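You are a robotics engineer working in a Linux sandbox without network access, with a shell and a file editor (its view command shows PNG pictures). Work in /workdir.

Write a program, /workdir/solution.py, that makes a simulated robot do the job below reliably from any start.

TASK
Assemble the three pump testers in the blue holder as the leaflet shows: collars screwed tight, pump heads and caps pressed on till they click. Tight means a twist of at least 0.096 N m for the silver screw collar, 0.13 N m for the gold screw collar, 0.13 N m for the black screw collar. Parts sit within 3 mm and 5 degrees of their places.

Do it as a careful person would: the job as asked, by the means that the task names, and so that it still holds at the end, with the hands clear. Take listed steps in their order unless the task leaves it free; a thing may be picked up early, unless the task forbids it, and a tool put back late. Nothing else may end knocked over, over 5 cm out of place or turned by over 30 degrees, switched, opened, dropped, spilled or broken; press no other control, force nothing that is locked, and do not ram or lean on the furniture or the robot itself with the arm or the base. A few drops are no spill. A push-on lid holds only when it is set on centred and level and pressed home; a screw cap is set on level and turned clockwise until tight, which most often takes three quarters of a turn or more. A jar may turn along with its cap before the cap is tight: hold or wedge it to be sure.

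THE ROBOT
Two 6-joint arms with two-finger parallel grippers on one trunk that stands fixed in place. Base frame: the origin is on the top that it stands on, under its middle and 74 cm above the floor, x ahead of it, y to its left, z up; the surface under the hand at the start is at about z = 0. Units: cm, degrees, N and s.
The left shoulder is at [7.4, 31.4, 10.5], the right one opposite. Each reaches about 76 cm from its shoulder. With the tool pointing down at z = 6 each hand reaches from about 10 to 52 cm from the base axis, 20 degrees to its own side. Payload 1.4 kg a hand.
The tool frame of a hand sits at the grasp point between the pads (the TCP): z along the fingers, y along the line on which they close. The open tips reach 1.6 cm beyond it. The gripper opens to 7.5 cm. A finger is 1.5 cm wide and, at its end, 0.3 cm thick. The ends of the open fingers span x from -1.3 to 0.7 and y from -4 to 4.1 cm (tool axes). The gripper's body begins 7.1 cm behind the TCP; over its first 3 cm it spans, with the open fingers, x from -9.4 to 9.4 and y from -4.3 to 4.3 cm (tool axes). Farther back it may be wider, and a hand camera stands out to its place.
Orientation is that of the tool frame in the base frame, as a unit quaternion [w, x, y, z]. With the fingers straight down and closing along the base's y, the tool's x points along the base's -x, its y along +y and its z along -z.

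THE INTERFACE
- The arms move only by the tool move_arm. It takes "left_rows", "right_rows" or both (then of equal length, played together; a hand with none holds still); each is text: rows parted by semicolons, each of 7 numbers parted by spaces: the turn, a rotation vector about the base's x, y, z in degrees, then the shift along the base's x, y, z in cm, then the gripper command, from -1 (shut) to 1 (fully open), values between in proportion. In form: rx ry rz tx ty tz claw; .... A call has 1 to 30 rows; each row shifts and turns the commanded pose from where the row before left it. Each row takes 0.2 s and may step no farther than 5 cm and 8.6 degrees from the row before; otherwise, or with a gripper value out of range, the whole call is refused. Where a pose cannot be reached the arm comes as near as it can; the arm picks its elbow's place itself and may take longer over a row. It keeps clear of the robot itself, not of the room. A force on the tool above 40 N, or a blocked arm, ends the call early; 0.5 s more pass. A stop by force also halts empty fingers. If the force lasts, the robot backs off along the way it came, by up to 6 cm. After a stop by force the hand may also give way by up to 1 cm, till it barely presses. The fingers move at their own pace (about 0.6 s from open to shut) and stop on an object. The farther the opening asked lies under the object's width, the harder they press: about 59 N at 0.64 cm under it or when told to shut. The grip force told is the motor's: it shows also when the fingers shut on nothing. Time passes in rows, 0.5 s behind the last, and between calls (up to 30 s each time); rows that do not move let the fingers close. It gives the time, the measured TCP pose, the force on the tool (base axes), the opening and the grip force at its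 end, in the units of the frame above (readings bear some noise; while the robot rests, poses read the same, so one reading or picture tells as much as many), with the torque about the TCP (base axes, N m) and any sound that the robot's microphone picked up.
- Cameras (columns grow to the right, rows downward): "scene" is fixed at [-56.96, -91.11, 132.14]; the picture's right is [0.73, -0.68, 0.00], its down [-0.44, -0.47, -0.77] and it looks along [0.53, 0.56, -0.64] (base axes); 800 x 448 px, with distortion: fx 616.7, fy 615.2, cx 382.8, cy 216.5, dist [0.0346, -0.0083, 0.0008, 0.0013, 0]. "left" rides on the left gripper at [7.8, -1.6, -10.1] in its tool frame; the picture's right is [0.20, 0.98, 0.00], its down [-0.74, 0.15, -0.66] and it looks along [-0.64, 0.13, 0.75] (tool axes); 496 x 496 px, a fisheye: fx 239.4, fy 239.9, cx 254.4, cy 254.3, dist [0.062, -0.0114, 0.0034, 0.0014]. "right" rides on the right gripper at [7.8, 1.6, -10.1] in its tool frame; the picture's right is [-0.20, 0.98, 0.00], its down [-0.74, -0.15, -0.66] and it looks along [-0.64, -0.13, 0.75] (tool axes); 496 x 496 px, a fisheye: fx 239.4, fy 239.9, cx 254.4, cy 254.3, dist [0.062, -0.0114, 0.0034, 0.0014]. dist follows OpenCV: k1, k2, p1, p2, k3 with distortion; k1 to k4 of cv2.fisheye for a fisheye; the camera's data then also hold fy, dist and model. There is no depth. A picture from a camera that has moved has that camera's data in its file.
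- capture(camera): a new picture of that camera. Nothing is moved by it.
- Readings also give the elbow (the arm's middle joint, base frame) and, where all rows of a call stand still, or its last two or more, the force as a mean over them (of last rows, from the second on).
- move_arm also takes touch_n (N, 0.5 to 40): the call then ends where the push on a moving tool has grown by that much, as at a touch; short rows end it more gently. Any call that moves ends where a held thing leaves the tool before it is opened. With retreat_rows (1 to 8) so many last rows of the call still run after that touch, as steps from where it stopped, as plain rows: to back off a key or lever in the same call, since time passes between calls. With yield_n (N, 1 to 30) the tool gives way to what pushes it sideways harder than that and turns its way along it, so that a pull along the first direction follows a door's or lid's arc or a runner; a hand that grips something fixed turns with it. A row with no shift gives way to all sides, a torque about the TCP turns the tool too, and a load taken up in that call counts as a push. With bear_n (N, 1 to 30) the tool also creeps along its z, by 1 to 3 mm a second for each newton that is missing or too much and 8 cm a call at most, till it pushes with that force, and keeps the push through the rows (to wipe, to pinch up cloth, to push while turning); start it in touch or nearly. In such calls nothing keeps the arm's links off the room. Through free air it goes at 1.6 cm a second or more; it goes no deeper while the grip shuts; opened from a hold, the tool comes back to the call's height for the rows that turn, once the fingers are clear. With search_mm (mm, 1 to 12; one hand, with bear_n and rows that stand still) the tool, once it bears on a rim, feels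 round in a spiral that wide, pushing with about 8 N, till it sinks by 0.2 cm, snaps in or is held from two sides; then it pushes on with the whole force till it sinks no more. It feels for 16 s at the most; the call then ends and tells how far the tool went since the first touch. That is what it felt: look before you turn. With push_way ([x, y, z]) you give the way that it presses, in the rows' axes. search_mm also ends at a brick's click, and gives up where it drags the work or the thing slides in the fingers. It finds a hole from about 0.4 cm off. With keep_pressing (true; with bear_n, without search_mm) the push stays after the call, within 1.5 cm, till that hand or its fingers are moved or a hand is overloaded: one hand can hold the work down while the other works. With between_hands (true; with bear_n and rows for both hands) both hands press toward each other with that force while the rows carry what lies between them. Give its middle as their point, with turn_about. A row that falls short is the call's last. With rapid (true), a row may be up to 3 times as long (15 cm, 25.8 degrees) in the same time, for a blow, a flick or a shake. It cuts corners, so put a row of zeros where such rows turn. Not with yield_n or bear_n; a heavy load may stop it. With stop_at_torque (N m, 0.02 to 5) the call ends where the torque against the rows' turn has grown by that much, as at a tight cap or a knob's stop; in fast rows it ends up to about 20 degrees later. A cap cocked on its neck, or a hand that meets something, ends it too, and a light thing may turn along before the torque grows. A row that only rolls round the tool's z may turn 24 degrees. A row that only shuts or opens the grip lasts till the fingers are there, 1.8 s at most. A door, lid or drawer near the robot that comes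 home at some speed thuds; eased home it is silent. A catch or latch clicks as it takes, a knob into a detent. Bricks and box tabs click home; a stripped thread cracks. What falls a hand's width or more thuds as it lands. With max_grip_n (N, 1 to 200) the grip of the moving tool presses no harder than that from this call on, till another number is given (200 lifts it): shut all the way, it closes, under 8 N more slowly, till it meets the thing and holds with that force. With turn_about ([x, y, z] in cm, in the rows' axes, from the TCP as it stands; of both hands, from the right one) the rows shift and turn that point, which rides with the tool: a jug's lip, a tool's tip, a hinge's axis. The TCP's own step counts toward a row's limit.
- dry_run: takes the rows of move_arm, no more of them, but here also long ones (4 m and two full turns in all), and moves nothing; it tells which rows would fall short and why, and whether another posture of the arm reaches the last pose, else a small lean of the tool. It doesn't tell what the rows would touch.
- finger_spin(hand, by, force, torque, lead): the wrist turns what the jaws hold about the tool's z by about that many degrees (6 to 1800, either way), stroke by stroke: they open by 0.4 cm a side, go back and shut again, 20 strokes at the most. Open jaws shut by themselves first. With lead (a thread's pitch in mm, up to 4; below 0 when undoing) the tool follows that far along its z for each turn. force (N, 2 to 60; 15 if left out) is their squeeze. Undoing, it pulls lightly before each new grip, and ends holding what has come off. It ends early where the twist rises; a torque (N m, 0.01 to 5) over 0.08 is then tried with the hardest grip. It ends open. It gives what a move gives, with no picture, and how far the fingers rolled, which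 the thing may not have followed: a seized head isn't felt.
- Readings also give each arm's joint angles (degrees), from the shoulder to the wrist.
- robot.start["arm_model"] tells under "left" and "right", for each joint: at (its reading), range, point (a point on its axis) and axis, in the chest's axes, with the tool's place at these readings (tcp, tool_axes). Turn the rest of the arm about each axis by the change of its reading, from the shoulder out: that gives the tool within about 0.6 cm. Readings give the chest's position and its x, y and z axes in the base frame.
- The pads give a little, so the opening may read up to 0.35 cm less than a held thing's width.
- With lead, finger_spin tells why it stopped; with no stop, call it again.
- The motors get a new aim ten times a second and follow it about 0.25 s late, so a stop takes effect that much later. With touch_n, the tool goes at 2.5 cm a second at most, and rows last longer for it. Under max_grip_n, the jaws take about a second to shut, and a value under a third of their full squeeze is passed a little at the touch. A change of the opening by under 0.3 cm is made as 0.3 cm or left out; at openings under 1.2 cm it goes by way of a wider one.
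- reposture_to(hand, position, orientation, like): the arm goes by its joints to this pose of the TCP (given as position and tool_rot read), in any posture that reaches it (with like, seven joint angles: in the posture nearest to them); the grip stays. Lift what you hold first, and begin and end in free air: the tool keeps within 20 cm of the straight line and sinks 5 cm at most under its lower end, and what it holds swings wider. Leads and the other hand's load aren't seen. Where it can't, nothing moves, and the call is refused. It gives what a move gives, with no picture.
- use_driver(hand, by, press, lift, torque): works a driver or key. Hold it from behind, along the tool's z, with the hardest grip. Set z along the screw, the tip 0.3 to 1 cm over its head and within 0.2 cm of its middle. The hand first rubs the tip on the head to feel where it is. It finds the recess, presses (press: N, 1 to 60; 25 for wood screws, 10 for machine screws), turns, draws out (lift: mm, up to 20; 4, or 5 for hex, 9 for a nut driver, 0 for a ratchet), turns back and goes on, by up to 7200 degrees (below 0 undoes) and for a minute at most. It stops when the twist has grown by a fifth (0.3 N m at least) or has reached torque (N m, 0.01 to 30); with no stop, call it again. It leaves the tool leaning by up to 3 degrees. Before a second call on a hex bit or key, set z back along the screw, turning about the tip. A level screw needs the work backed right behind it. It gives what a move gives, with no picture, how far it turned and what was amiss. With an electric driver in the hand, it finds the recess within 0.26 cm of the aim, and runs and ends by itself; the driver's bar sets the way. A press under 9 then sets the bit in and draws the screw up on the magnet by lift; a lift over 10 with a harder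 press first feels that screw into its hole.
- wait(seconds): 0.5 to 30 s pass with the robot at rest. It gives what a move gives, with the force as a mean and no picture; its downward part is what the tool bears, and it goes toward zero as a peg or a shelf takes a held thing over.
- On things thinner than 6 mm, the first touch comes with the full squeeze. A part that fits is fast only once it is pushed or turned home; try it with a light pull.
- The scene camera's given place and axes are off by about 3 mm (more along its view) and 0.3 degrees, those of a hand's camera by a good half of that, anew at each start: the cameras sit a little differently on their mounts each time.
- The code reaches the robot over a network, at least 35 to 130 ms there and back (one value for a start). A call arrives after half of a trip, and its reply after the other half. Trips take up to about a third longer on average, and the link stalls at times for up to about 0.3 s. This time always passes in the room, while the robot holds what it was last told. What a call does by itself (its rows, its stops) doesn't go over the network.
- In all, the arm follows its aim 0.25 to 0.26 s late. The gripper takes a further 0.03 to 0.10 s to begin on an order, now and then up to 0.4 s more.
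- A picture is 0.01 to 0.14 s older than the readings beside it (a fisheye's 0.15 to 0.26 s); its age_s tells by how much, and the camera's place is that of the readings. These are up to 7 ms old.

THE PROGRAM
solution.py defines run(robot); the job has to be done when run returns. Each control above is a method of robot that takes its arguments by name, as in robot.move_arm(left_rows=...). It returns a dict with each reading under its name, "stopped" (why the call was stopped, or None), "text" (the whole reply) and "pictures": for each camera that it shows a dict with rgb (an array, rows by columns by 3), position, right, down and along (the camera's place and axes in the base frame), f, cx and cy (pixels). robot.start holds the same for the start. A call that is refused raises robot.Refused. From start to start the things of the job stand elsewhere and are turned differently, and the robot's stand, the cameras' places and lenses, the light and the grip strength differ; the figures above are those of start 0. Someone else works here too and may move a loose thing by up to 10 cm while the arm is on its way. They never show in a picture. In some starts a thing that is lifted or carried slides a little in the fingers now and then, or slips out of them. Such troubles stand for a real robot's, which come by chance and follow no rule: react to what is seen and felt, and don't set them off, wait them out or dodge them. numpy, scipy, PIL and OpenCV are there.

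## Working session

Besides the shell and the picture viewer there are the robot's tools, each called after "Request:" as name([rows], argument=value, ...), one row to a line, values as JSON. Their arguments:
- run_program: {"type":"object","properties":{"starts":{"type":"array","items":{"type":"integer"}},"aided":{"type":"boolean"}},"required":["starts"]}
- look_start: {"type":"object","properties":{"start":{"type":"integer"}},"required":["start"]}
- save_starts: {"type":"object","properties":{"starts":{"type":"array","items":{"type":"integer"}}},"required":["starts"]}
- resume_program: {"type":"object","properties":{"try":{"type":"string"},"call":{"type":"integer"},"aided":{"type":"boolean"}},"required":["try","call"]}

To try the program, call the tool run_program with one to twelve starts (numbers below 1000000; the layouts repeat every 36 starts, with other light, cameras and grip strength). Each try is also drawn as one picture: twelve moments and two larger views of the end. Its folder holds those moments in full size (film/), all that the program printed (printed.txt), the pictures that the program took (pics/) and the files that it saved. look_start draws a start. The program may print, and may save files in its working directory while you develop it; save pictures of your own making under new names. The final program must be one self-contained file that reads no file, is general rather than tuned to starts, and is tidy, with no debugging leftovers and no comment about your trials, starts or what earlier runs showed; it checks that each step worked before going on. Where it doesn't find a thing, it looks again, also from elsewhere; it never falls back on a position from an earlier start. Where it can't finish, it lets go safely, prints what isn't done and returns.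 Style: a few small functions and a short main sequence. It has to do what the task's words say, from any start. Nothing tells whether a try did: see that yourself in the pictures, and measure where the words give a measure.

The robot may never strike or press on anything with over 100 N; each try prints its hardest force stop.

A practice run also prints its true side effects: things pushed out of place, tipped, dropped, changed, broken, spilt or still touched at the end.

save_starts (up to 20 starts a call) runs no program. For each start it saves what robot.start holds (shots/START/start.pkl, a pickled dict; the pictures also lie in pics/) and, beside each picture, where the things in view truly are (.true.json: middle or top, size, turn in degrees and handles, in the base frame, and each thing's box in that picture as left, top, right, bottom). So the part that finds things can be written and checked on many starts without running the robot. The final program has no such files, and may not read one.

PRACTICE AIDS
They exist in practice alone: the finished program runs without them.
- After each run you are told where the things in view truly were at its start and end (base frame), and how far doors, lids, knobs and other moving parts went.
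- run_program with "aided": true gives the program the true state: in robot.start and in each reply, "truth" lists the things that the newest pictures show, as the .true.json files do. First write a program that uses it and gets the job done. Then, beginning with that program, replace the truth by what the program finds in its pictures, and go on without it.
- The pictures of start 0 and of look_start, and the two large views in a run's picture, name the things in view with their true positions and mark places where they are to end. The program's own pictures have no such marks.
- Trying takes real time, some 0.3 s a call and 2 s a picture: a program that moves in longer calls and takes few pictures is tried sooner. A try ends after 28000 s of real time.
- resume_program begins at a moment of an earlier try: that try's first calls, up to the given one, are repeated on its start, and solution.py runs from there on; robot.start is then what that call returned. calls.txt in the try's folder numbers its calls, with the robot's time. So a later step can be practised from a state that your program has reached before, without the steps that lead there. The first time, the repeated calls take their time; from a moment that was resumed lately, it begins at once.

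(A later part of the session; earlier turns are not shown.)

Request:
run_program(starts=[1040,1041,1042,1043,1044,1045,1046,1047,1048,1049,1050,1070])

```text
start 1040: the program ran to its end; ended at 2094 s after 1295 calls; force stops 0; side effects: none; picture: runs/055_start1040/film.png
truly, at the start (base frame, cm): serum tester bottle middle [39.6, -32.8, 4.1], turned -162.0 degrees; short dip tube pump middle [38.0, 43.0, 8.5], turned -90.0 degrees; foundation tester bottle middle [32.6, -21.3, 4.6], turned -91.0 degrees; medium dip tube pump middle [38.0, 55.0, 8.0], turned -90.0 degrees; cleanser tester bottle middle [20.8, -13.5, 5.3], turned -170.0 degrees; long dip tube pump middle [38.0, 49.0, 7.3], turned -90.0 degrees; silver screw collar middle [11.7, -1.9, 0.9], turned -48.0 degrees; silver pump head middle [17.3, 32.1, 0.8], turned -57.0 degrees; silver rimmed cap middle [22.8, 35.9, 1.4], turned -129.0 degrees; gold screw collar middle [38.0, -12.5, 0.9], turned -1.0 degrees; gold pump head middle [30.7, 36.3, 0.8], turned -77.0 degrees; gold rimmed cap middle [23.1, 24.2, 1.6], turned 49.0 degrees; black screw collar middle [33.3, -3.3, 0.9], turned -80.0 degrees; black pump head middle [21.7, 12.1, 0.8], turned -89.0 degrees; black rimmed cap middle [37.6, 8.8, 1.8], turned -76.0 degrees; carton leaflet middle [50.6, 41.0, 13.3], turned 90.0 degrees
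truly, at the end (base frame, cm): serum tester bottle middle [31.7, 26.4, 4.7], turned 90.0 degrees; short dip tube pump middle [31.7, 26.4, 6.5], turned -121.0 degrees; foundation tester bottle middle [31.6, 18.0, 5.2], turned -90.0 degrees; medium dip tube pump middle [31.6, 18.0, 6.9], turned -166.0 degrees; cleanser tester bottle middle [31.6, 9.5, 5.9], turned -91.0 degrees; long dip tube pump middle [31.6, 9.5, 7.6], turned -164.0 degrees; silver screw collar middle [31.7, 26.4, 8.4], turned -4.0 degrees; silver pump head middle [31.7, 26.4, 11.4], turned -60.0 degrees; silver rimmed cap middle [31.7, 26.4, 10.4], turned 113.0 degrees; gold screw collar middle [31.6, 18.0, 9.4], turned 29.0 degrees; gold pump head middle [31.6, 18.0, 12.4], turned -107.0 degrees; gold rimmed cap middle [31.6, 18.0, 11.4], turned 113.0 degrees; black screw collar middle [31.6, 9.5, 10.8], turned -82.0 degrees; black pump head middle [31.6, 9.5, 13.8], turned -126.0 degrees; black rimmed cap middle [31.6, 9.5, 12.8], turned 180.0 degrees; carton leaflet middle [50.6, 41.0, 13.3], turned 90.0 degrees
truly, parts that move: brown shipping carton back top flap turns from 90 (shut) to 0 (open) degrees: 0 at the start, 0 to 0 on the way, 0 at the end; brown shipping carton front top flap turns from 90 (shut) to 0 (open) degrees: 0 at the start, 0 to 0 on the way, 0 at the end
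Trying again: the foundation collar is not where it was.
All three testers are assembled.

start 1041: the program ran to its end; ended at 1775 s after 1083 calls; force stops 0; side effects: none; picture: runs/055_start1041/film.png
truly, at the start (base frame, cm): serum tester bottle middle [12.2, -15.1, 4.1], turned 152.0 degrees; short dip tube pump middle [38.0, 23.0, 8.5], turned -90.0 degrees; foundation tester bottle middle [34.3, -25.4, 4.6], turned -71.0 degrees; medium dip tube pump middle [38.0, 35.0, 8.0], turned -90.0 degrees; cleanser tester bottle middle [27.9, -41.8, 5.3], turned 165.0 degrees; long dip tube pump middle [38.0, 29.0, 7.3], turned -90.0 degrees; silver screw collar middle [26.4, -25.8, 0.9], turned 166.0 degrees; silver pump head middle [34.7, 22.0, 0.8], turned 95.0 degrees; silver rimmed cap middle [20.5, 31.1, 1.4], turned 64.0 degrees; gold screw collar middle [20.8, -5.2, 0.9], turned 178.0 degrees; gold pump head middle [23.2, 17.1, 0.8], turned 122.0 degrees; gold rimmed cap middle [17.5, 22.9, 1.6], turned 148.0 degrees; black pump head middle [17.1, 5.5, 0.8], turned 79.0 degrees; black rimmed cap middle [20.2, -43.6, 1.8], turned -100.0 degrees; tester leaflet middle [49.7, -26.5, 13.3], turned -87.0 degrees; carton leaflet middle [50.6, 21.0, 13.3], turned 90.0 degrees
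truly, at the end (base frame, cm): serum tester bottle middle [31.6, 6.5, 4.7], turned 90.0 degrees; short dip tube pump middle [31.6, 6.5, 6.5], turned -97.0 degrees; foundation tester bottle middle [31.6, -2.0, 5.2], turned -91.0 degrees; medium dip tube pump middle [31.6, -2.0, 6.9], turned -159.0 degrees; cleanser tester bottle middle [31.6, -10.5, 5.9], turned -91.0 degrees; long dip tube pump middle [31.6, -10.5, 7.6], turned -160.0 degrees; silver screw collar middle [31.6, 6.5, 8.4], turned -158.0 degrees; silver pump head middle [31.6, 6.5, 11.4], turned 125.0 degrees; silver rimmed cap middle [31.6, 6.5, 10.4], turned -157.0 degrees; gold screw collar middle [31.6, -2.0, 9.4], turned 149.0 degrees; gold pump head middle [31.6, -2.0, 12.4], turned 101.0 degrees; gold rimmed cap middle [31.6, -2.0, 11.4], turned -157.0 degrees; black screw collar middle [31.6, -10.5, 10.8], turned 108.0 degrees; black pump head middle [31.6, -10.5, 13.8], turned 41.0 degrees; black rimmed cap middle [31.6, -10.5, 12.8], turned 158.0 degrees; tester leaflet middle [49.7, -26.5, 13.3], turned -87.0 degrees
truly, parts that move: brown shipping carton right top flap turns from 90 (shut) to 0 (open) degrees: -0 at the start, -0 to -0 on the way, -0 at the end
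Trying again: the serum bottle lies otherwise than thought.
All three testers are assembled.

start 1042: the program ran to its end; ended at 2292 s after 1306 calls; force stops 0; side effects: none; picture: runs/055_start1042/film.png
truly, at the start (base frame, cm): serum tester bottle middle [25.9, -57.0, 4.1], turned -116.0 degrees; short dip tube pump middle [38.0, 3.0, 8.5], turned -90.0 degrees; foundation tester bottle middle [18.1, -48.9, 4.6], turned 169.0 degrees; medium dip tube pump middle [38.0, 15.0, 8.0], turned -90.0 degrees; cleanser tester bottle middle [18.5, -40.5, 5.3], turned 130.0 degrees; long dip tube pump middle [38.0, 9.0, 7.3], turned -90.0 degrees; silver screw collar middle [26.6, -43.9, 0.9], turned 10.0 degrees; silver pump head middle [26.6, 8.0, 0.8], turned -24.0 degrees; silver rimmed cap middle [7.0, 8.1, 1.4], turned 130.0 degrees; gold screw collar middle [36.7, -48.2, 0.9], turned -159.0 degrees; gold pump head middle [36.8, 26.4, 0.8], turned 90.0 degrees; gold rimmed cap middle [19.1, -6.2, 1.6], turned -16.0 degrees; black screw collar middle [34.5, -61.1, 0.9], turned -153.0 degrees; black pump head middle [7.1, 1.7, 0.8], turned -21.0 degrees; black rimmed cap middle [14.4, -18.7, 1.8], turned 46.0 degrees; tester leaflet middle [54.1, -45.6, 13.3], turned -90.0 degrees
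truly, at the end (base frame, cm): serum tester bottle middle [31.6, -13.5, 4.7], turned 89.0 degrees; foundation tester bottle middle [31.6, -22.0, 5.2], turned -90.0 degrees; medium dip tube pump middle [31.6, -22.0, 6.9], turned -173.0 degrees; cleanser tester bottle middle [31.5, -30.4, 5.9], turned 90.0 degrees; long dip tube pump middle [31.6, -30.4, 7.7], turned -170.0 degrees; silver screw collar middle [31.6, -13.5, 8.4], turned 74.0 degrees; silver pump head middle [31.6, -13.5, 11.4], turned -52.0 degrees; silver rimmed cap middle [31.6, -13.5, 10.4], turned -179.0 degrees; gold screw collar middle [31.6, -22.0, 9.4], turned -114.0 degrees; gold pump head middle [31.6, -22.0, 12.4], turned -81.0 degrees; gold rimmed cap middle [31.6, -22.0, 11.4], turned -177.0 degrees; black screw collar middle [31.5, -30.4, 10.8], turned -106.0 degrees; black pump head middle [31.6, -30.4, 13.8], turned -20.0 degrees; black rimmed cap middle [31.5, -30.4, 12.8], turned 143.0 degrees; tester leaflet middle [54.1, -45.6, 13.3], turned -90.0 degrees
Trying again: the foundation head does not go in.
Trying again: the cleanser head is not reached by the fingers.
Trying again: the cleanser head lies otherwise than thought.
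Trying again: the cleanser head is not reached by the fingers.
Trying again: the cleanser head lies otherwise than thought.
Trying again: no free way for the right arm.
Trying again: the cleanser head is not reached by the fingers.
Trying again: the foundation cap does not click.
Trying again: the serum cap does not click.
All three testers are assembled.

start 1043: the program ran to its end; ended at 1940 s after 1230 calls; force stops 0; side effects: none; picture: runs/055_start1043/film.png
truly, at the start (base frame, cm): short dip tube pump middle [33.0, 38.0, 8.5], turned -90.0 degrees; foundation tester bottle middle [10.0, -7.7, 4.6], turned 175.0 degrees; medium dip tube pump middle [33.0, 50.0, 8.0], turned -90.0 degrees; cleanser tester bottle middle [34.6, 9.6, 5.3], turned 69.0 degrees; long dip tube pump middle [33.0, 44.0, 7.3], turned -90.0 degrees; silver screw collar middle [17.3, -0.4, 0.9], turned 163.0 degrees; silver pump head middle [12.8, 43.7, 0.8], turned 6.0 degrees; silver rimmed cap middle [12.5, 13.5, 1.4], turned -144.0 degrees; gold screw collar middle [21.2, -8.9, 0.9], turned 79.0 degrees; gold pump head middle [33.1, 15.9, 0.8], turned -15.0 degrees; gold rimmed cap middle [17.2, 37.6, 1.6], turned 149.0 degrees; black screw collar middle [13.1, 5.5, 0.9], turned -13.0 degrees; black pump head middle [33.6, 25.5, 0.8], turned 11.0 degrees; black rimmed cap middle [41.8, -35.4, 1.8], turned 168.0 degrees; tester leaflet middle [49.6, -9.6, 13.3], turned -90.0 degrees; carton leaflet middle [45.6, 36.0, 13.3], turned 90.0 degrees
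truly, at the end (base frame, cm): serum tester bottle middle [26.6, 21.4, 4.7], turned 90.0 degrees; short dip tube pump middle [26.6, 21.4, 6.5], turned -145.0 degrees; foundation tester bottle middle [26.7, 13.0, 5.2], turned -90.0 degrees; medium dip tube pump middle [26.7, 13.0, 6.9], turned -179.0 degrees; cleanser tester bottle middle [26.6, 4.5, 5.9], turned 89.0 degrees; silver screw collar middle [26.6, 21.4, 8.4], turned -165.0 degrees; silver pump head middle [26.6, 21.4, 11.4], turned -79.0 degrees; silver rimmed cap middle [26.6, 21.4, 10.4], turned 91.0 degrees; gold screw collar middle [26.7, 13.0, 9.4], turned 101.0 degrees; gold pump head middle [26.7, 13.0, 12.4], turned -19.0 degrees; gold rimmed cap middle [26.7, 13.0, 11.4], turned -180.0 degrees; black screw collar middle [26.6, 4.5, 10.8], turned 16.0 degrees; black pump head middle [26.6, 4.4, 13.8], turned -73.0 degrees; black rimmed cap middle [26.6, 4.5, 12.8], turned -123.0 degrees; carton leaflet middle [45.6, 36.0, 13.3], turned 90.0 degrees
truly, parts that move: brown shipping carton back top flap turns from 90 (shut) to 0 (open) degrees: 0 at the start, 0 to 0 on the way, 0 at the end
Trying again: the cleanser cap is not where it was.
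All three testers are assembled.

start 1044: the program ran to its end; ended at 2649 s after 1239 calls; force stops 1, the hardest at 40 N; side effects: none; picture: runs/055_start1044/film.png
truly, at the start (base frame, cm): serum tester bottle middle [17.2, -17.8, 4.1], turned -126.0 degrees; short dip tube pump middle [38.0, 43.0, 8.5], turned -90.0 degrees; foundation tester bottle middle [7.9, 9.1, 4.6], turned -122.0 degrees; medium dip tube pump middle [38.0, 55.0, 8.0], turned -90.0 degrees; cleanser tester bottle middle [20.6, 11.1, 5.3], turned -100.0 degrees; long dip tube pump middle [38.0, 49.0, 7.3], turned -90.0 degrees; silver screw collar middle [38.8, 7.8, 0.9], turned -180.0 degrees; silver pump head middle [16.7, 20.6, 0.8], turned 100.0 degrees; silver rimmed cap middle [22.1, 54.2, 1.4], turned 144.0 degrees; gold screw collar middle [39.2, -12.5, 0.9], turned -171.0 degrees; gold pump head middle [15.1, 15.8, 0.8], turned 45.0 degrees; gold rimmed cap middle [37.5, 29.1, 1.6], turned -85.0 degrees; black screw collar middle [26.8, -7.7, 0.9], turned 69.0 degrees; black pump head middle [13.0, 45.3, 0.8], turned -45.0 degrees; black rimmed cap middle [38.0, 17.4, 1.8], turned -8.0 degrees; tester leaflet middle [54.1, -11.0, 13.3], turned -88.0 degrees
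truly, at the end (base frame, cm): serum tester bottle middle [31.7, 26.6, 4.7], turned -90.0 degrees; short dip tube pump middle [31.7, 26.6, 6.5], turned -157.0 degrees; foundation tester bottle middle [31.6, 18.1, 5.2], turned -90.0 degrees; medium dip tube pump middle [31.6, 18.0, 6.9], turned -169.0 degrees; cleanser tester bottle middle [31.6, 9.5, 5.9], turned -90.0 degrees; silver screw collar middle [31.7, 26.6, 8.4], turned -149.0 degrees; silver pump head middle [31.7, 26.6, 11.4], turned 121.0 degrees; silver rimmed cap middle [31.7, 26.6, 10.4], turned -124.0 degrees; gold screw collar middle [31.6, 18.1, 9.4], turned -170.0 degrees; gold pump head middle [31.6, 18.0, 12.4], turned 77.0 degrees; gold rimmed cap middle [31.6, 18.1, 11.4], turned -168.0 degrees; black screw collar middle [31.6, 9.5, 10.8], turned 78.0 degrees; black rimmed cap middle [31.6, 9.5, 12.8], turned 167.0 degrees; carton leaflet middle [51.1, 41.1, 13.3], turned 91.0 degrees
truly, parts that move: brown shipping carton back top flap turns from 90 (shut) to 0 (open) degrees: 0 at the start, 0 to 0 on the way, 0 at the end; brown shipping carton front top flap turns from 90 (shut) to 0 (open) degrees: 0 at the start, 0 to 0 on the way, 0 at the end; brown shipping carton left top flap turns from 90 (shut) to 0 (open) degrees: 0 at the start, 0 to 0 on the way, 0 at the end
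Trying again: the foundation cap is not reached by the fingers.
Trying again: the foundation cap is not reached by the fingers.
Trying again: the foundation cap is not reached by the fingers.
Trying again: the foundation cap is not reached by the fingers.
Trying again: the foundation cap is not reached by the fingers.
Trying again: no free way for the left arm.
Trying again: the foundation cap is not reached by the fingers.
Trying again: the foundation cap is not reached by the fingers.
Trying again: no free way for the left arm.
Trying again: the foundation cap is not reached by the fingers.
Trying again: the foundation cap is not reached by the fingers.
Trying again: the foundation cap is not reached by the fingers.
Trying again: the foundation cap is not reached by the fingers.
Trying again: the left arm was stopped on its way.
Trying again: the foundation cap is not reached by the fingers.
Trying again: the foundation cap is not reached by the fingers.
Trying again: the hand does not line up over the foundation cap.
Trying again: the foundation cap does not click.
All three testers are assembled.

start 1045: the program ran to its end; ended at 1954 s after 1245 calls; force stops 0; side effects: none; picture: runs/055_start1045/film.png
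truly, at the start (base frame, cm): serum tester bottle middle [39.6, -30.7, 4.1], turned 74.0 degrees; short dip tube pump middle [38.0, 43.0, 8.5], turned -90.0 degrees; foundation tester bottle middle [12.1, -9.9, 4.6], turned 68.0 degrees; medium dip tube pump middle [38.0, 55.0, 8.0], turned -90.0 degrees; cleanser tester bottle middle [30.8, -4.4, 5.3], turned 118.0 degrees; long dip tube pump middle [38.0, 49.0, 7.3], turned -90.0 degrees; silver screw collar middle [26.1, -22.2, 0.9], turned -108.0 degrees; silver rimmed cap middle [14.8, 50.4, 1.4], turned -117.0 degrees; gold screw collar middle [14.0, 22.7, 0.9], turned 14.0 degrees; gold pump head middle [21.3, 32.5, 0.8], turned -141.0 degrees; gold rimmed cap middle [23.1, 44.4, 1.6], turned 106.0 degrees; black screw collar middle [15.2, -3.0, 0.9], turned -52.0 degrees; black pump head middle [14.3, 16.8, 0.8], turned -91.0 degrees; black rimmed cap middle [31.7, -33.9, 1.8], turned 106.0 degrees; tester leaflet middle [47.5, -4.6, 13.3], turned -92.0 degrees; carton leaflet middle [50.6, 41.0, 13.3], turned 90.0 degrees
truly, at the end (base frame, cm): serum tester bottle middle [31.7, 26.4, 4.7], turned 90.0 degrees; short dip tube pump middle [31.6, 26.5, 6.5], turned -143.0 degrees; foundation tester bottle middle [31.6, 17.9, 5.2], turned 90.0 degrees; medium dip tube pump middle [31.6, 17.9, 6.9], turned -166.0 degrees; cleanser tester bottle middle [31.6, 9.5, 5.9], turned 89.0 degrees; long dip tube pump middle [31.6, 9.5, 7.6], turned -165.0 degrees; silver screw collar middle [31.7, 26.4, 8.4], turned -59.0 degrees; silver pump head middle [31.6, 26.5, 11.4], turned 143.0 degrees; silver rimmed cap middle [31.7, 26.4, 10.4], turned 99.0 degrees; gold screw collar middle [31.6, 17.9, 9.4], turned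 -8.0 degrees; gold pump head middle [31.6, 17.9, 12.4], turned -176.0 degrees; gold rimmed cap middle [31.6, 17.9, 11.4], turned 120.0 degrees; black screw collar middle [31.6, 9.5, 10.8], turned -76.0 degrees; black pump head middle [31.6, 9.5, 13.8], turned -83.0 degrees; black rimmed cap middle [31.6, 9.5, 12.8], turned -112.0 degrees; carton leaflet middle [50.6, 41.0, 13.3], turned 90.0 degrees
Trying again: the cleanser cap is not where it was.
Trying again: the foundation cap does not click.
All three testers are assembled.

start 1046: the program ran to its end; ended at 1827 s after 1127 calls; force stops 0; side effects: none; picture: runs/055_start1046/film.png
truly, at the start (base frame, cm): serum tester bottle middle [29.7, -4.9, 4.1], turned -119.0 degrees; short dip tube pump middle [38.0, 43.0, 8.5], turned -90.0 degrees; foundation tester bottle middle [38.7, 11.0, 4.6], turned 89.0 degrees; medium dip tube pump middle [38.0, 55.0, 8.0], turned -90.0 degrees; cleanser tester bottle middle [21.4, 5.9, 5.3], turned 27.0 degrees; long dip tube pump middle [38.0, 49.0, 7.3], turned -90.0 degrees; silver screw collar middle [17.3, -12.9, 0.9], turned -146.0 degrees; silver pump head middle [18.5, 33.4, 0.8], turned -91.0 degrees; silver rimmed cap middle [29.9, 36.6, 1.4], turned 37.0 degrees; gold screw collar middle [25.6, -13.6, 0.9], turned 86.0 degrees; gold pump head middle [20.7, 44.0, 0.8], turned 180.0 degrees; gold rimmed cap middle [16.6, 19.5, 1.6], turned -72.0 degrees; black screw collar middle [29.7, -31.1, 0.9], turned 161.0 degrees; black pump head middle [23.1, 29.7, 0.8], turned -120.0 degrees; black rimmed cap middle [32.9, -13.3, 1.8], turned -119.0 degrees; carton leaflet middle [50.6, 41.0, 13.3], turned 90.0 degrees
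truly, at the end (base frame, cm): serum tester bottle middle [31.6, 26.5, 4.7], turned -90.0 degrees; short dip tube pump middle [31.6, 26.5, 6.5], turned -130.0 degrees; foundation tester bottle middle [31.6, 18.0, 5.2], turned 90.0 degrees; medium dip tube pump middle [31.6, 17.9, 6.9], turned -165.0 degrees; cleanser tester bottle middle [31.6, 9.5, 5.9], turned 90.0 degrees; long dip tube pump middle [31.6, 9.5, 7.7], turned -165.0 degrees; silver screw collar middle [31.6, 26.5, 8.4], turned -53.0 degrees; silver pump head middle [31.6, 26.5, 11.4], turned -124.0 degrees; silver rimmed cap middle [31.6, 26.5, 10.4], turned 99.0 degrees; gold screw collar middle [31.6, 18.0, 9.4], turned 120.0 degrees; gold pump head middle [31.6, 17.9, 12.4], turned 114.0 degrees; gold rimmed cap middle [31.6, 18.0, 11.4], turned -148.0 degrees; black screw collar middle [31.6, 9.5, 10.8], turned -157.0 degrees; black pump head middle [31.6, 9.5, 13.8], turned -165.0 degrees; black rimmed cap middle [31.6, 9.5, 12.8], turned 162.0 degrees; carton leaflet middle [50.6, 41.0, 13.3], turned 90.0 degrees
truly, parts that move: brown shipping carton left top flap turns from 90 (shut) to 0 (open) degrees: 0 at the start, 0 to 0 on the way, 0 at the end; brown shipping carton back top flap turns from 90 (shut) to 0 (open) degrees: 0 at the start, 0 to 0 on the way, 0 at the end
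Trying again: the cleanser cap does not click.
All three testers are assembled.

start 1047: the program ran to its end; ended at 1932 s after 1236 calls; force stops 0; side effects: none; picture: runs/055_start1047/film.png
truly, at the start (base frame, cm): serum tester bottle middle [5.9, 15.5, 4.1], turned -11.0 degrees; short dip tube pump middle [38.0, 43.0, 8.5], turned -90.0 degrees; foundation tester bottle middle [22.3, -17.3, 4.6], turned -172.0 degrees; medium dip tube pump middle [38.0, 55.0, 8.0], turned -90.0 degrees; cleanser tester bottle middle [14.9, -17.1, 5.3], turned 123.0 degrees; long dip tube pump middle [38.0, 49.0, 7.3], turned -90.0 degrees; silver screw collar middle [39.6, 13.5, 0.9], turned -94.0 degrees; silver pump head middle [23.6, 10.9, 0.8], turned 111.0 degrees; silver rimmed cap middle [28.4, 42.0, 1.4], turned -167.0 degrees; gold screw collar middle [15.1, 10.1, 0.9], turned 37.0 degrees; gold pump head middle [18.1, 20.4, 0.8], turned -29.0 degrees; gold rimmed cap middle [27.8, 58.3, 1.6], turned 63.0 degrees; black screw collar middle [33.0, -7.8, 0.9], turned -10.0 degrees; black pump head middle [20.6, 43.5, 0.8], turned -114.0 degrees; black rimmed cap middle [12.2, 0.8, 1.8], turned -31.0 degrees; tester leaflet middle [53.6, -4.7, 13.3], turned -89.0 degrees
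truly, at the end (base frame, cm): serum tester bottle middle [31.6, 26.5, 4.7], turned 90.0 degrees; short dip tube pump middle [31.6, 26.5, 6.5], turned -130.0 degrees; foundation tester bottle middle [31.6, 18.0, 5.2], turned -90.0 degrees; medium dip tube pump middle [31.5, 18.0, 6.9], turned -158.0 degrees; cleanser tester bottle middle [31.6, 9.5, 5.9], turned 88.0 degrees; silver screw collar middle [31.6, 26.5, 8.4], turned -77.0 degrees; silver pump head middle [31.6, 26.5, 11.4], turned 151.0 degrees; silver rimmed cap middle [31.6, 26.5, 10.4], turned 105.0 degrees; gold screw collar middle [31.6, 18.0, 9.4], turned 105.0 degrees; gold pump head middle [31.5, 18.0, 12.4], turned -21.0 degrees; gold rimmed cap middle [31.6, 18.0, 11.4], turned 81.0 degrees; black screw collar middle [31.6, 9.5, 10.8], turned -4.0 degrees; black rimmed cap middle [31.6, 9.5, 12.8], turned -158.0 degrees; carton leaflet middle [50.6, 41.0, 13.3], turned 90.0 degrees
Trying again: the cleanser cap does not click.
All three testers are assembled.

start 1048: the program ran to its end; ended at 1792 s after 1067 calls; force stops 0; side effects: none; picture: runs/055_start1048/film.png
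truly, at the start (base frame, cm): serum tester bottle middle [16.9, 2.8, 4.1], turned -109.0 degrees; short dip tube pump middle [38.0, 43.0, 8.5], turned -90.0 degrees; foundation tester bottle middle [22.3, -4.3, 4.6], turned 48.0 degrees; medium dip tube pump middle [38.0, 55.0, 8.0], turned -90.0 degrees; cleanser tester bottle middle [29.9, -6.0, 5.3], turned 136.0 degrees; long dip tube pump middle [38.0, 49.0, 7.3], turned -90.0 degrees; silver screw collar middle [23.2, 2.6, 0.9], turned -56.0 degrees; silver pump head middle [19.7, 27.6, 0.8], turned 169.0 degrees; silver rimmed cap middle [10.3, 46.3, 1.4], turned 88.0 degrees; gold screw collar middle [34.5, -13.9, 0.9], turned -59.0 degrees; gold pump head middle [30.7, 53.1, 0.8], turned -9.0 degrees; gold rimmed cap middle [19.5, 50.6, 1.6], turned 104.0 degrees; black screw collar middle [37.3, 11.3, 0.9], turned -25.0 degrees; black pump head middle [24.6, 58.5, 0.8], turned 66.0 degrees; black rimmed cap middle [9.4, -9.0, 1.8], turned -71.0 degrees; tester leaflet middle [54.3, -8.4, 13.3], turned -90.0 degrees
truly, at the end (base frame, cm): serum tester bottle middle [31.6, 26.5, 4.7], turned -90.0 degrees; foundation tester bottle middle [31.6, 18.0, 5.2], turned 90.0 degrees; cleanser tester bottle middle [31.6, 9.4, 5.9], turned 90.0 degrees; long dip tube pump middle [31.6, 9.4, 7.6], turned -173.0 degrees; silver screw collar middle [31.6, 26.5, 8.4], turned -11.0 degrees; silver rimmed cap middle [31.6, 26.5, 10.4], turned 129.0 degrees; gold screw collar middle [31.6, 18.0, 9.4], turned -50.0 degrees; gold pump head middle [31.6, 18.0, 12.4], turned -47.0 degrees; gold rimmed cap middle [31.6, 18.0, 11.4], turned -148.0 degrees; black screw collar middle [31.6, 9.4, 10.8], turned -48.0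 degrees; black pump head middle [31.6, 9.4, 13.8], turned -30.0 degrees; black rimmed cap middle [31.6, 9.4, 12.8], turned -176.0 degrees; carton leaflet middle [50.6, 41.0, 13.3], turned 90.0 degrees
truly, parts that move: brown shipping carton back top flap turns from 90 (shut) to 0 (open) degrees: 0 at the start, 0 to 0 on the way, 0 at the end; brown shipping carton left top flap turns from 90 (shut) to 0 (open) degrees: 0 at the start, 0 to 0 on the way, 0 at the end
Trying again: the cleanser cap does not click.
All three testers are assembled.

start 1049: the program ran to its end; ended at 1889 s after 1153 calls; force stops 0; side effects: none; picture: runs/055_start1049/film.png
truly, at the start (base frame, cm): serum tester bottle middle [14.6, -22.8, 4.1], turned 43.0 degrees; short dip tube pump middle [38.0, 3.0, 8.5], turned -90.0 degrees; foundation tester bottle middle [31.8, -52.7, 4.6], turned -44.0 degrees; medium dip tube pump middle [38.0, 15.0, 8.0], turned -90.0 degrees; cleanser tester bottle middle [48.5, -71.5, 5.3], turned 115.0 degrees; long dip tube pump middle [38.0, 9.0, 7.3], turned -90.0 degrees; silver screw collar middle [37.0, -21.8, 0.9], turned 166.0 degrees; silver pump head middle [6.7, 8.5, 0.8], turned 70.0 degrees; silver rimmed cap middle [30.7, -0.5, 1.4], turned 75.0 degrees; gold screw collar middle [18.8, -44.7, 0.9], turned -172.0 degrees; gold pump head middle [15.6, -14.3, 0.8], turned -82.0 degrees; gold rimmed cap middle [22.5, -3.5, 1.6], turned -86.0 degrees; black screw collar middle [39.4, -30.4, 0.9], turned -51.0 degrees; black pump head middle [18.0, 6.7, 0.8], turned 109.0 degrees; black rimmed cap middle [14.3, -52.1, 1.8], turned 44.0 degrees; tester leaflet middle [53.9, -44.5, 13.3], turned -90.0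 degrees
truly, at the end (base frame, cm): serum tester bottle middle [31.7, -13.6, 4.7], turned 90.0 degrees; short dip tube pump middle [31.7, -13.6, 6.5], turned -135.0 degrees; foundation tester bottle middle [31.6, -22.0, 5.2], turned 89.0 degrees; medium dip tube pump middle [31.6, -22.0, 6.9], turned -133.0 degrees; cleanser tester bottle middle [31.6, -30.6, 5.9], turned 90.0 degrees; long dip tube pump middle [31.6, -30.6, 7.6], turned 180.0 degrees; silver screw collar middle [31.7, -13.6, 8.4], turned 180.0 degrees; silver pump head middle [31.7, -13.6, 11.4], turned -25.0 degrees; silver rimmed cap middle [31.7, -13.6, 10.4], turned -166.0 degrees; gold screw collar middle [31.6, -22.0, 9.4], turned -124.0 degrees; gold pump head middle [31.6, -22.0, 12.4], turned -109.0 degrees; gold rimmed cap middle [31.6, -22.0, 11.4], turned 145.0 degrees; black screw collar middle [31.6, -30.6, 10.8], turned -88.0 degrees; black pump head middle [31.6, -30.6, 13.8], turned 66.0 degrees; black rimmed cap middle [31.6, -30.6, 12.8], turned -140.0 degrees; tester leaflet middle [53.9, -44.5, 13.3], turned -90.0 degrees
All three testers are assembled.

start 1050: the program ran to its end; ended at 2132 s after 1255 calls; force stops 0; side effects: none; picture: runs/055_start1050/film.png
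truly, at the start (base frame, cm): serum tester bottle middle [26.8, -8.1, 4.1], turned -91.0 degrees; short dip tube pump middle [33.0, 38.0, 8.5], turned -90.0 degrees; foundation tester bottle middle [15.7, -29.5, 4.6], turned 4.0 degrees; medium dip tube pump middle [33.0, 50.0, 8.0], turned -90.0 degrees; cleanser tester bottle middle [17.4, -11.5, 5.3], turned -152.0 degrees; long dip tube pump middle [33.0, 44.0, 7.3], turned -90.0 degrees; silver screw collar middle [23.7, -16.8, 0.9], turned 126.0 degrees; silver pump head middle [33.0, 18.7, 0.8], turned -5.0 degrees; silver rimmed cap middle [16.6, 0.3, 1.4], turned -160.0 degrees; gold screw collar middle [12.0, 16.2, 0.9], turned -86.0 degrees; gold pump head middle [18.4, 15.3, 0.8], turned 51.0 degrees; gold rimmed cap middle [25.4, 56.3, 1.6], turned -172.0 degrees; black screw collar middle [34.6, -0.9, 0.9], turned 162.0 degrees; black pump head middle [13.2, 24.9, 0.8], turned 177.0 degrees; black rimmed cap middle [33.0, 7.8, 1.8], turned -114.0 degrees; tester leaflet middle [49.3, -13.3, 13.3], turned -91.0 degrees
truly, at the end (base frame, cm): serum tester bottle middle [26.7, 21.5, 4.7], turned -90.0 degrees; short dip tube pump middle [26.7, 21.5, 6.5], turned -149.0 degrees; foundation tester bottle middle [26.7, 13.0, 5.2], turned 90.0 degrees; medium dip tube pump middle [26.6, 13.0, 6.9], turned -170.0 degrees; cleanser tester bottle middle [26.6, 4.5, 5.9], turned -90.0 degrees; long dip tube pump middle [26.6, 4.5, 7.6], turned -178.0 degrees; silver screw collar middle [26.7, 21.5, 8.4], turned 160.0 degrees; silver pump head middle [26.7, 21.5, 11.4], turned -77.0 degrees; silver rimmed cap middle [26.7, 21.5, 10.4], turned 91.0 degrees; gold screw collar middle [26.7, 13.0, 9.4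], turned -69.0 degrees; gold pump head middle [26.6, 13.0, 12.4], turned 60.0 degrees; gold rimmed cap middle [26.7, 13.0, 11.4], turned -160.0 degrees; black screw collar middle [26.6, 4.5, 10.8], turned 156.0 degrees; black pump head middle [26.6, 4.5, 13.8], turned -129.0 degrees; black rimmed cap middle [26.6, 4.5, 12.8], turned -168.0 degrees; carton leaflet middle [45.6, 36.0, 13.3], turned 90.0 degrees
Trying again: the serum bottle slipped out of the fingers.
All three testers are assembled.

start 1070: the program ran to its end; ended at 1975 s after 1202 calls; force stops 0; side effects: none; picture: runs/055_start1070/film.png
truly, at the start (base frame, cm): serum tester bottle middle [23.3, -3.5, 4.1], turned -11.0 degrees; short dip tube pump middle [38.0, 43.0, 8.5], turned -90.0 degrees; foundation tester bottle middle [12.6, -8.6, 4.6], turned 76.0 degrees; medium dip tube pump middle [38.0, 55.0, 8.0], turned -90.0 degrees; cleanser tester bottle middle [36.5, -4.7, 5.3], turned -144.0 degrees; long dip tube pump middle [38.0, 49.0, 7.3], turned -90.0 degrees; silver screw collar middle [34.7, -15.7, 0.9], turned -122.0 degrees; silver pump head middle [11.4, 23.7, 0.8], turned 169.0 degrees; silver rimmed cap middle [19.5, 30.7, 1.4], turned -161.0 degrees; gold screw collar middle [15.7, 11.4, 0.9], turned 78.0 degrees; gold pump head middle [15.3, 46.4, 0.8], turned 96.0 degrees; gold rimmed cap middle [20.3, 20.6, 1.6], turned 40.0 degrees; black screw collar middle [17.7, -18.1, 0.9], turned -41.0 degrees; black pump head middle [23.0, 40.8, 0.8], turned -46.0 degrees; black rimmed cap middle [27.8, -20.2, 1.8], turned 173.0 degrees; tester leaflet middle [51.7, -2.8, 13.3], turned -90.0 degrees
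truly, at the end (base frame, cm): serum tester bottle middle [31.6, 26.5, 4.7], turned 90.0 degrees; short dip tube pump middle [31.6, 26.5, 6.5], turned -138.0 degrees; foundation tester bottle middle [31.6, 18.0, 5.2], turned 89.0 degrees; medium dip tube pump middle [31.6, 18.0, 6.9], turned -175.0 degrees; cleanser tester bottle middle [31.7, 9.5, 5.9], turned -90.0 degrees; long dip tube pump middle [31.6, 9.5, 7.6], turned -175.0 degrees; silver screw collar middle [31.6, 26.5, 8.4], turned -95.0 degrees; silver pump head middle [31.6, 26.5, 11.4], turned -142.0 degrees; silver rimmed cap middle [31.6, 26.5, 10.4], turned 100.0 degrees; gold screw collar middle [31.6, 18.0, 9.4], turned 105.0 degrees; gold pump head middle [31.6, 18.0, 12.4], turned 15.0 degrees; gold rimmed cap middle [31.6, 18.0, 11.4], turned 77.0 degrees; black screw collar middle [31.7, 9.5, 10.8], turned -12.0 degrees; black pump head middle [31.6, 9.5, 13.8], turned -119.0 degrees; black rimmed cap middle [31.7, 9.5, 12.8], turned -173.0 degrees; carton leaflet middle [50.8, 41.0, 13.3], turned 90.0 degrees
truly, parts that move: brown shipping carton left top flap turns from 90 (shut) to 0 (open) degrees: 0 at the start, 0 to 0 on the way, 0 at the end; brown shipping carton front top flap turns from 90 (shut) to 0 (open) degrees: 0 at the start, 0 to 0 on the way, 0 at the end; brown shipping carton left wall turns from 90 (shut) to 0 (open) degrees: 2 at the start, 2 to 2 on the way, 2 at the end; brown shipping carton back top flap turns from 90 (shut) to 0 (open) degrees: 0 at the start, 0 to 0 on the way, 0 at the end
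Trying again: the cleanser cap does not click.
All three testers are assembled.
```

```bash
cd /workdir; cmp core.py solution.py && echo same; ls runs/055_start1044 runs/055_start1044/film; head -c 1500 runs/055_start1044/calls.txt; grep -n -i "stop\|force" runs/055_start1044/calls.txt | head
```

```text
same
runs/055_start1044:
calls.txt
film
film.png
pics
printed.txt
solution.py

runs/055_start1044/film:
00_0s.png
01_51s.png
02_123s.png
03_243s.png
04_376s.png
05_581s.png
06_885s.png
07_1090s.png
08_1349s.png
09_1665s.png
10_2316s.png
11_2649s.png
1 1.6 s move_arm
2 3.6 s move_arm
3 6.7 s move_arm
4 7.8 s wait
5 8.0 s capture
6 10.0 s move_arm
7 11.1 s wait
8 11.2 s capture
9 14.7 s move_arm
10 18.1 s move_arm
11 18.6 s dry_run
12 22.1 s move_arm
13 23.2 s wait
14 23.3 s capture
15 23.9 s dry_run
16 26.1 s move_arm
17 27.2 s wait
18 27.4 s capture
19 28.1 s dry_run
20 30.2 s move_arm
21 31.3 s wait
22 31.4 s capture
23 32.1 s dry_run
24 35.1 s move_arm
25 36.2 s wait
26 36.4 s capture
27 37.1 s dry_run
28 39.3 s move_arm
29 40.5 s wait
30 40.6 s capture
31 41.4 s dry_run
32 43.4 s move_arm
33 44.6 s wait
34 44.7 s capture
35 46.2 s dry_run
36 50.3 s move_arm
37 51.4 s wait
38 51.6 s capture
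39 51.9 s dry_run
40 55.1 s move_arm
41 56.3 s wait
42 56.4 s capture
43 56.8 s dry_run
44 59.9 s move_arm
45 61.0 s wait
46 61.1 s capture
47 61.5 s dry_run
48 64.4 s move_arm
49 65.5 s wait
50 65.6 s capture
51 66.0 s dry_run
52 68.7 s move_arm
53 69.8 s wait
54 69.9 s capture
55 70.4 s dry_run
56 74.4 s move_arm
57 75.5 s wait
58 75.6 s capture
59 76.1 s dry_run
60 79.5 s move_arm
61 80.7 s wait
62 80.8 s capture
63 81.2 s dry_run
64 85.5 s move_arm
65 86.6 s wait
66 86.7 s capture
67 87.2 s dry_run
68 92.3 s move_arm
69 92.5 s dry_run
70 97.9 s move_arm
71 99.0 s wait
72 99.1 s capture
73 99.8 s dry_run
74 102.7 s move_arm
75 103.8 s wait
76 103.9 s capture
77 104.7 s dry_run
78 107.3 s move_arm
79 108.4 s wait
80 108.5 s capture
81 109.3 s dry_run
82 111.5 s move_arm
83 112.6 s wait
84 112.7 s capture
85 113.5 s dry_run
86 115.
```

View /workdir/runs/055_start1044/film.png

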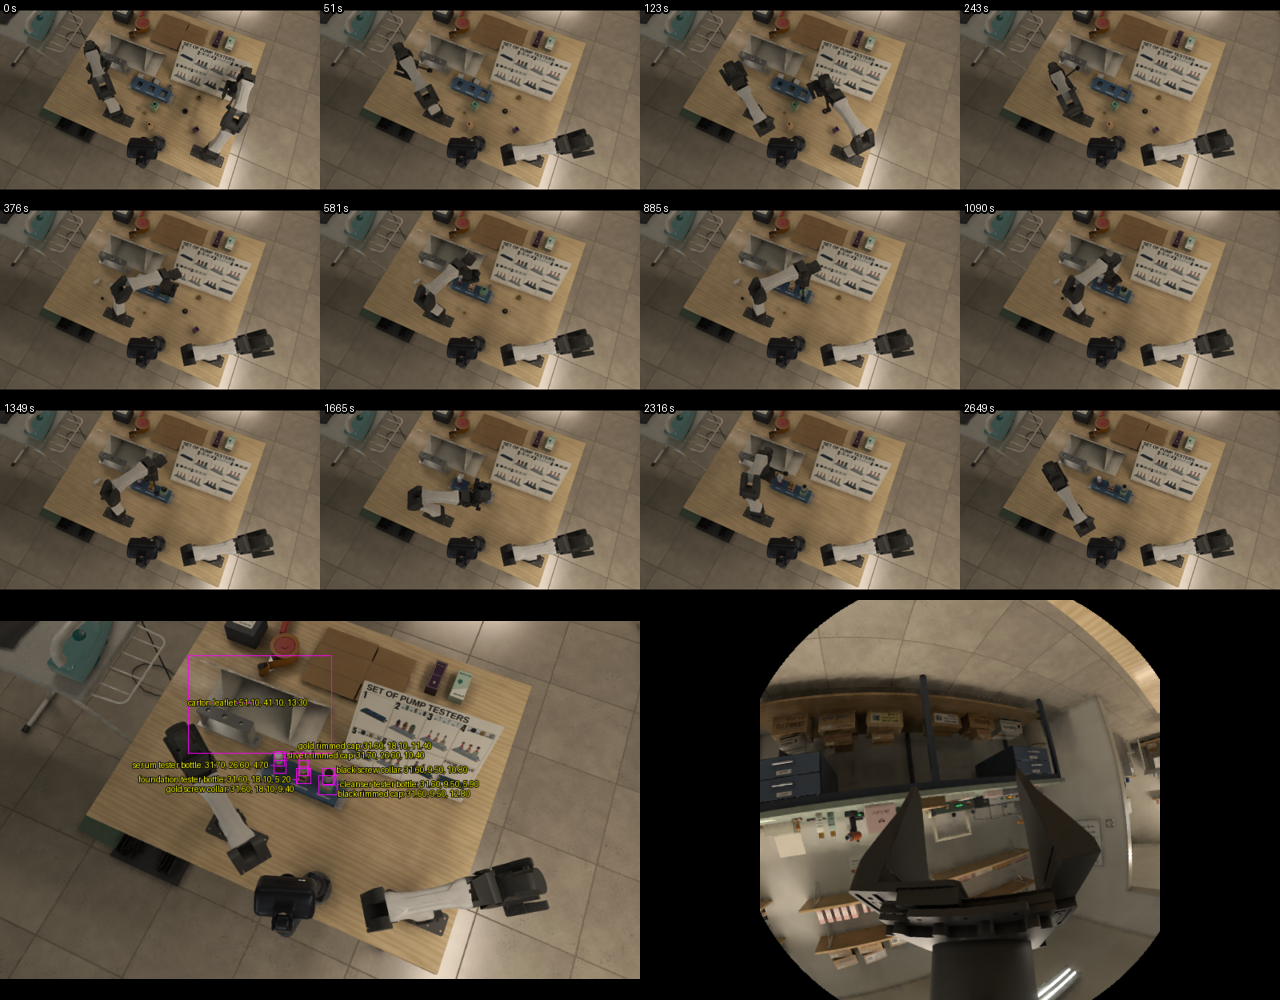

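```bash
cd /workdir && cmp solution.py final_v4.py && cmp solution.py core.py && wc -l solution.py && ls runs | tail -15 && cat runs/055_start1044/printed.txt
```

```text
2351 solution.py
054_start188
054_start189
054_start190
055_start1040
055_start1041
055_start1042
055_start1043
055_start1044
055_start1045
055_start1046
055_start1047
055_start1048
055_start1049
055_start1050
055_start1070
Trying again: the foundation cap is not reached by the fingers.
Trying again: the foundation cap is not reached by the fingers.
Trying again: the foundation cap is not reached by the fingers.
Trying again: the foundation cap is not reached by the fingers.
Trying again: the foundation cap is not reached by the fingers.
Trying again: no free way for the left arm.
Trying again: the foundation cap is not reached by the fingers.
Trying again: the foundation cap is not reached by the fingers.
Trying again: no free way for the left arm.
Trying again: the foundation cap is not reached by the fingers.
Trying again: the foundation cap is not reached by the fingers.
Trying again: the foundation cap is not reached by the fingers.
Trying again: the foundation cap is not reached by the fingers.
Trying again: the left arm was stopped on its way.
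Trying again: the foundation cap is not reached by the fingers.
Trying again: the foundation cap is not reached by the fingers.
Trying again: the hand does not line up over the foundation cap.
Trying again: the foundation cap does not click.
All three testers are assembled.
```

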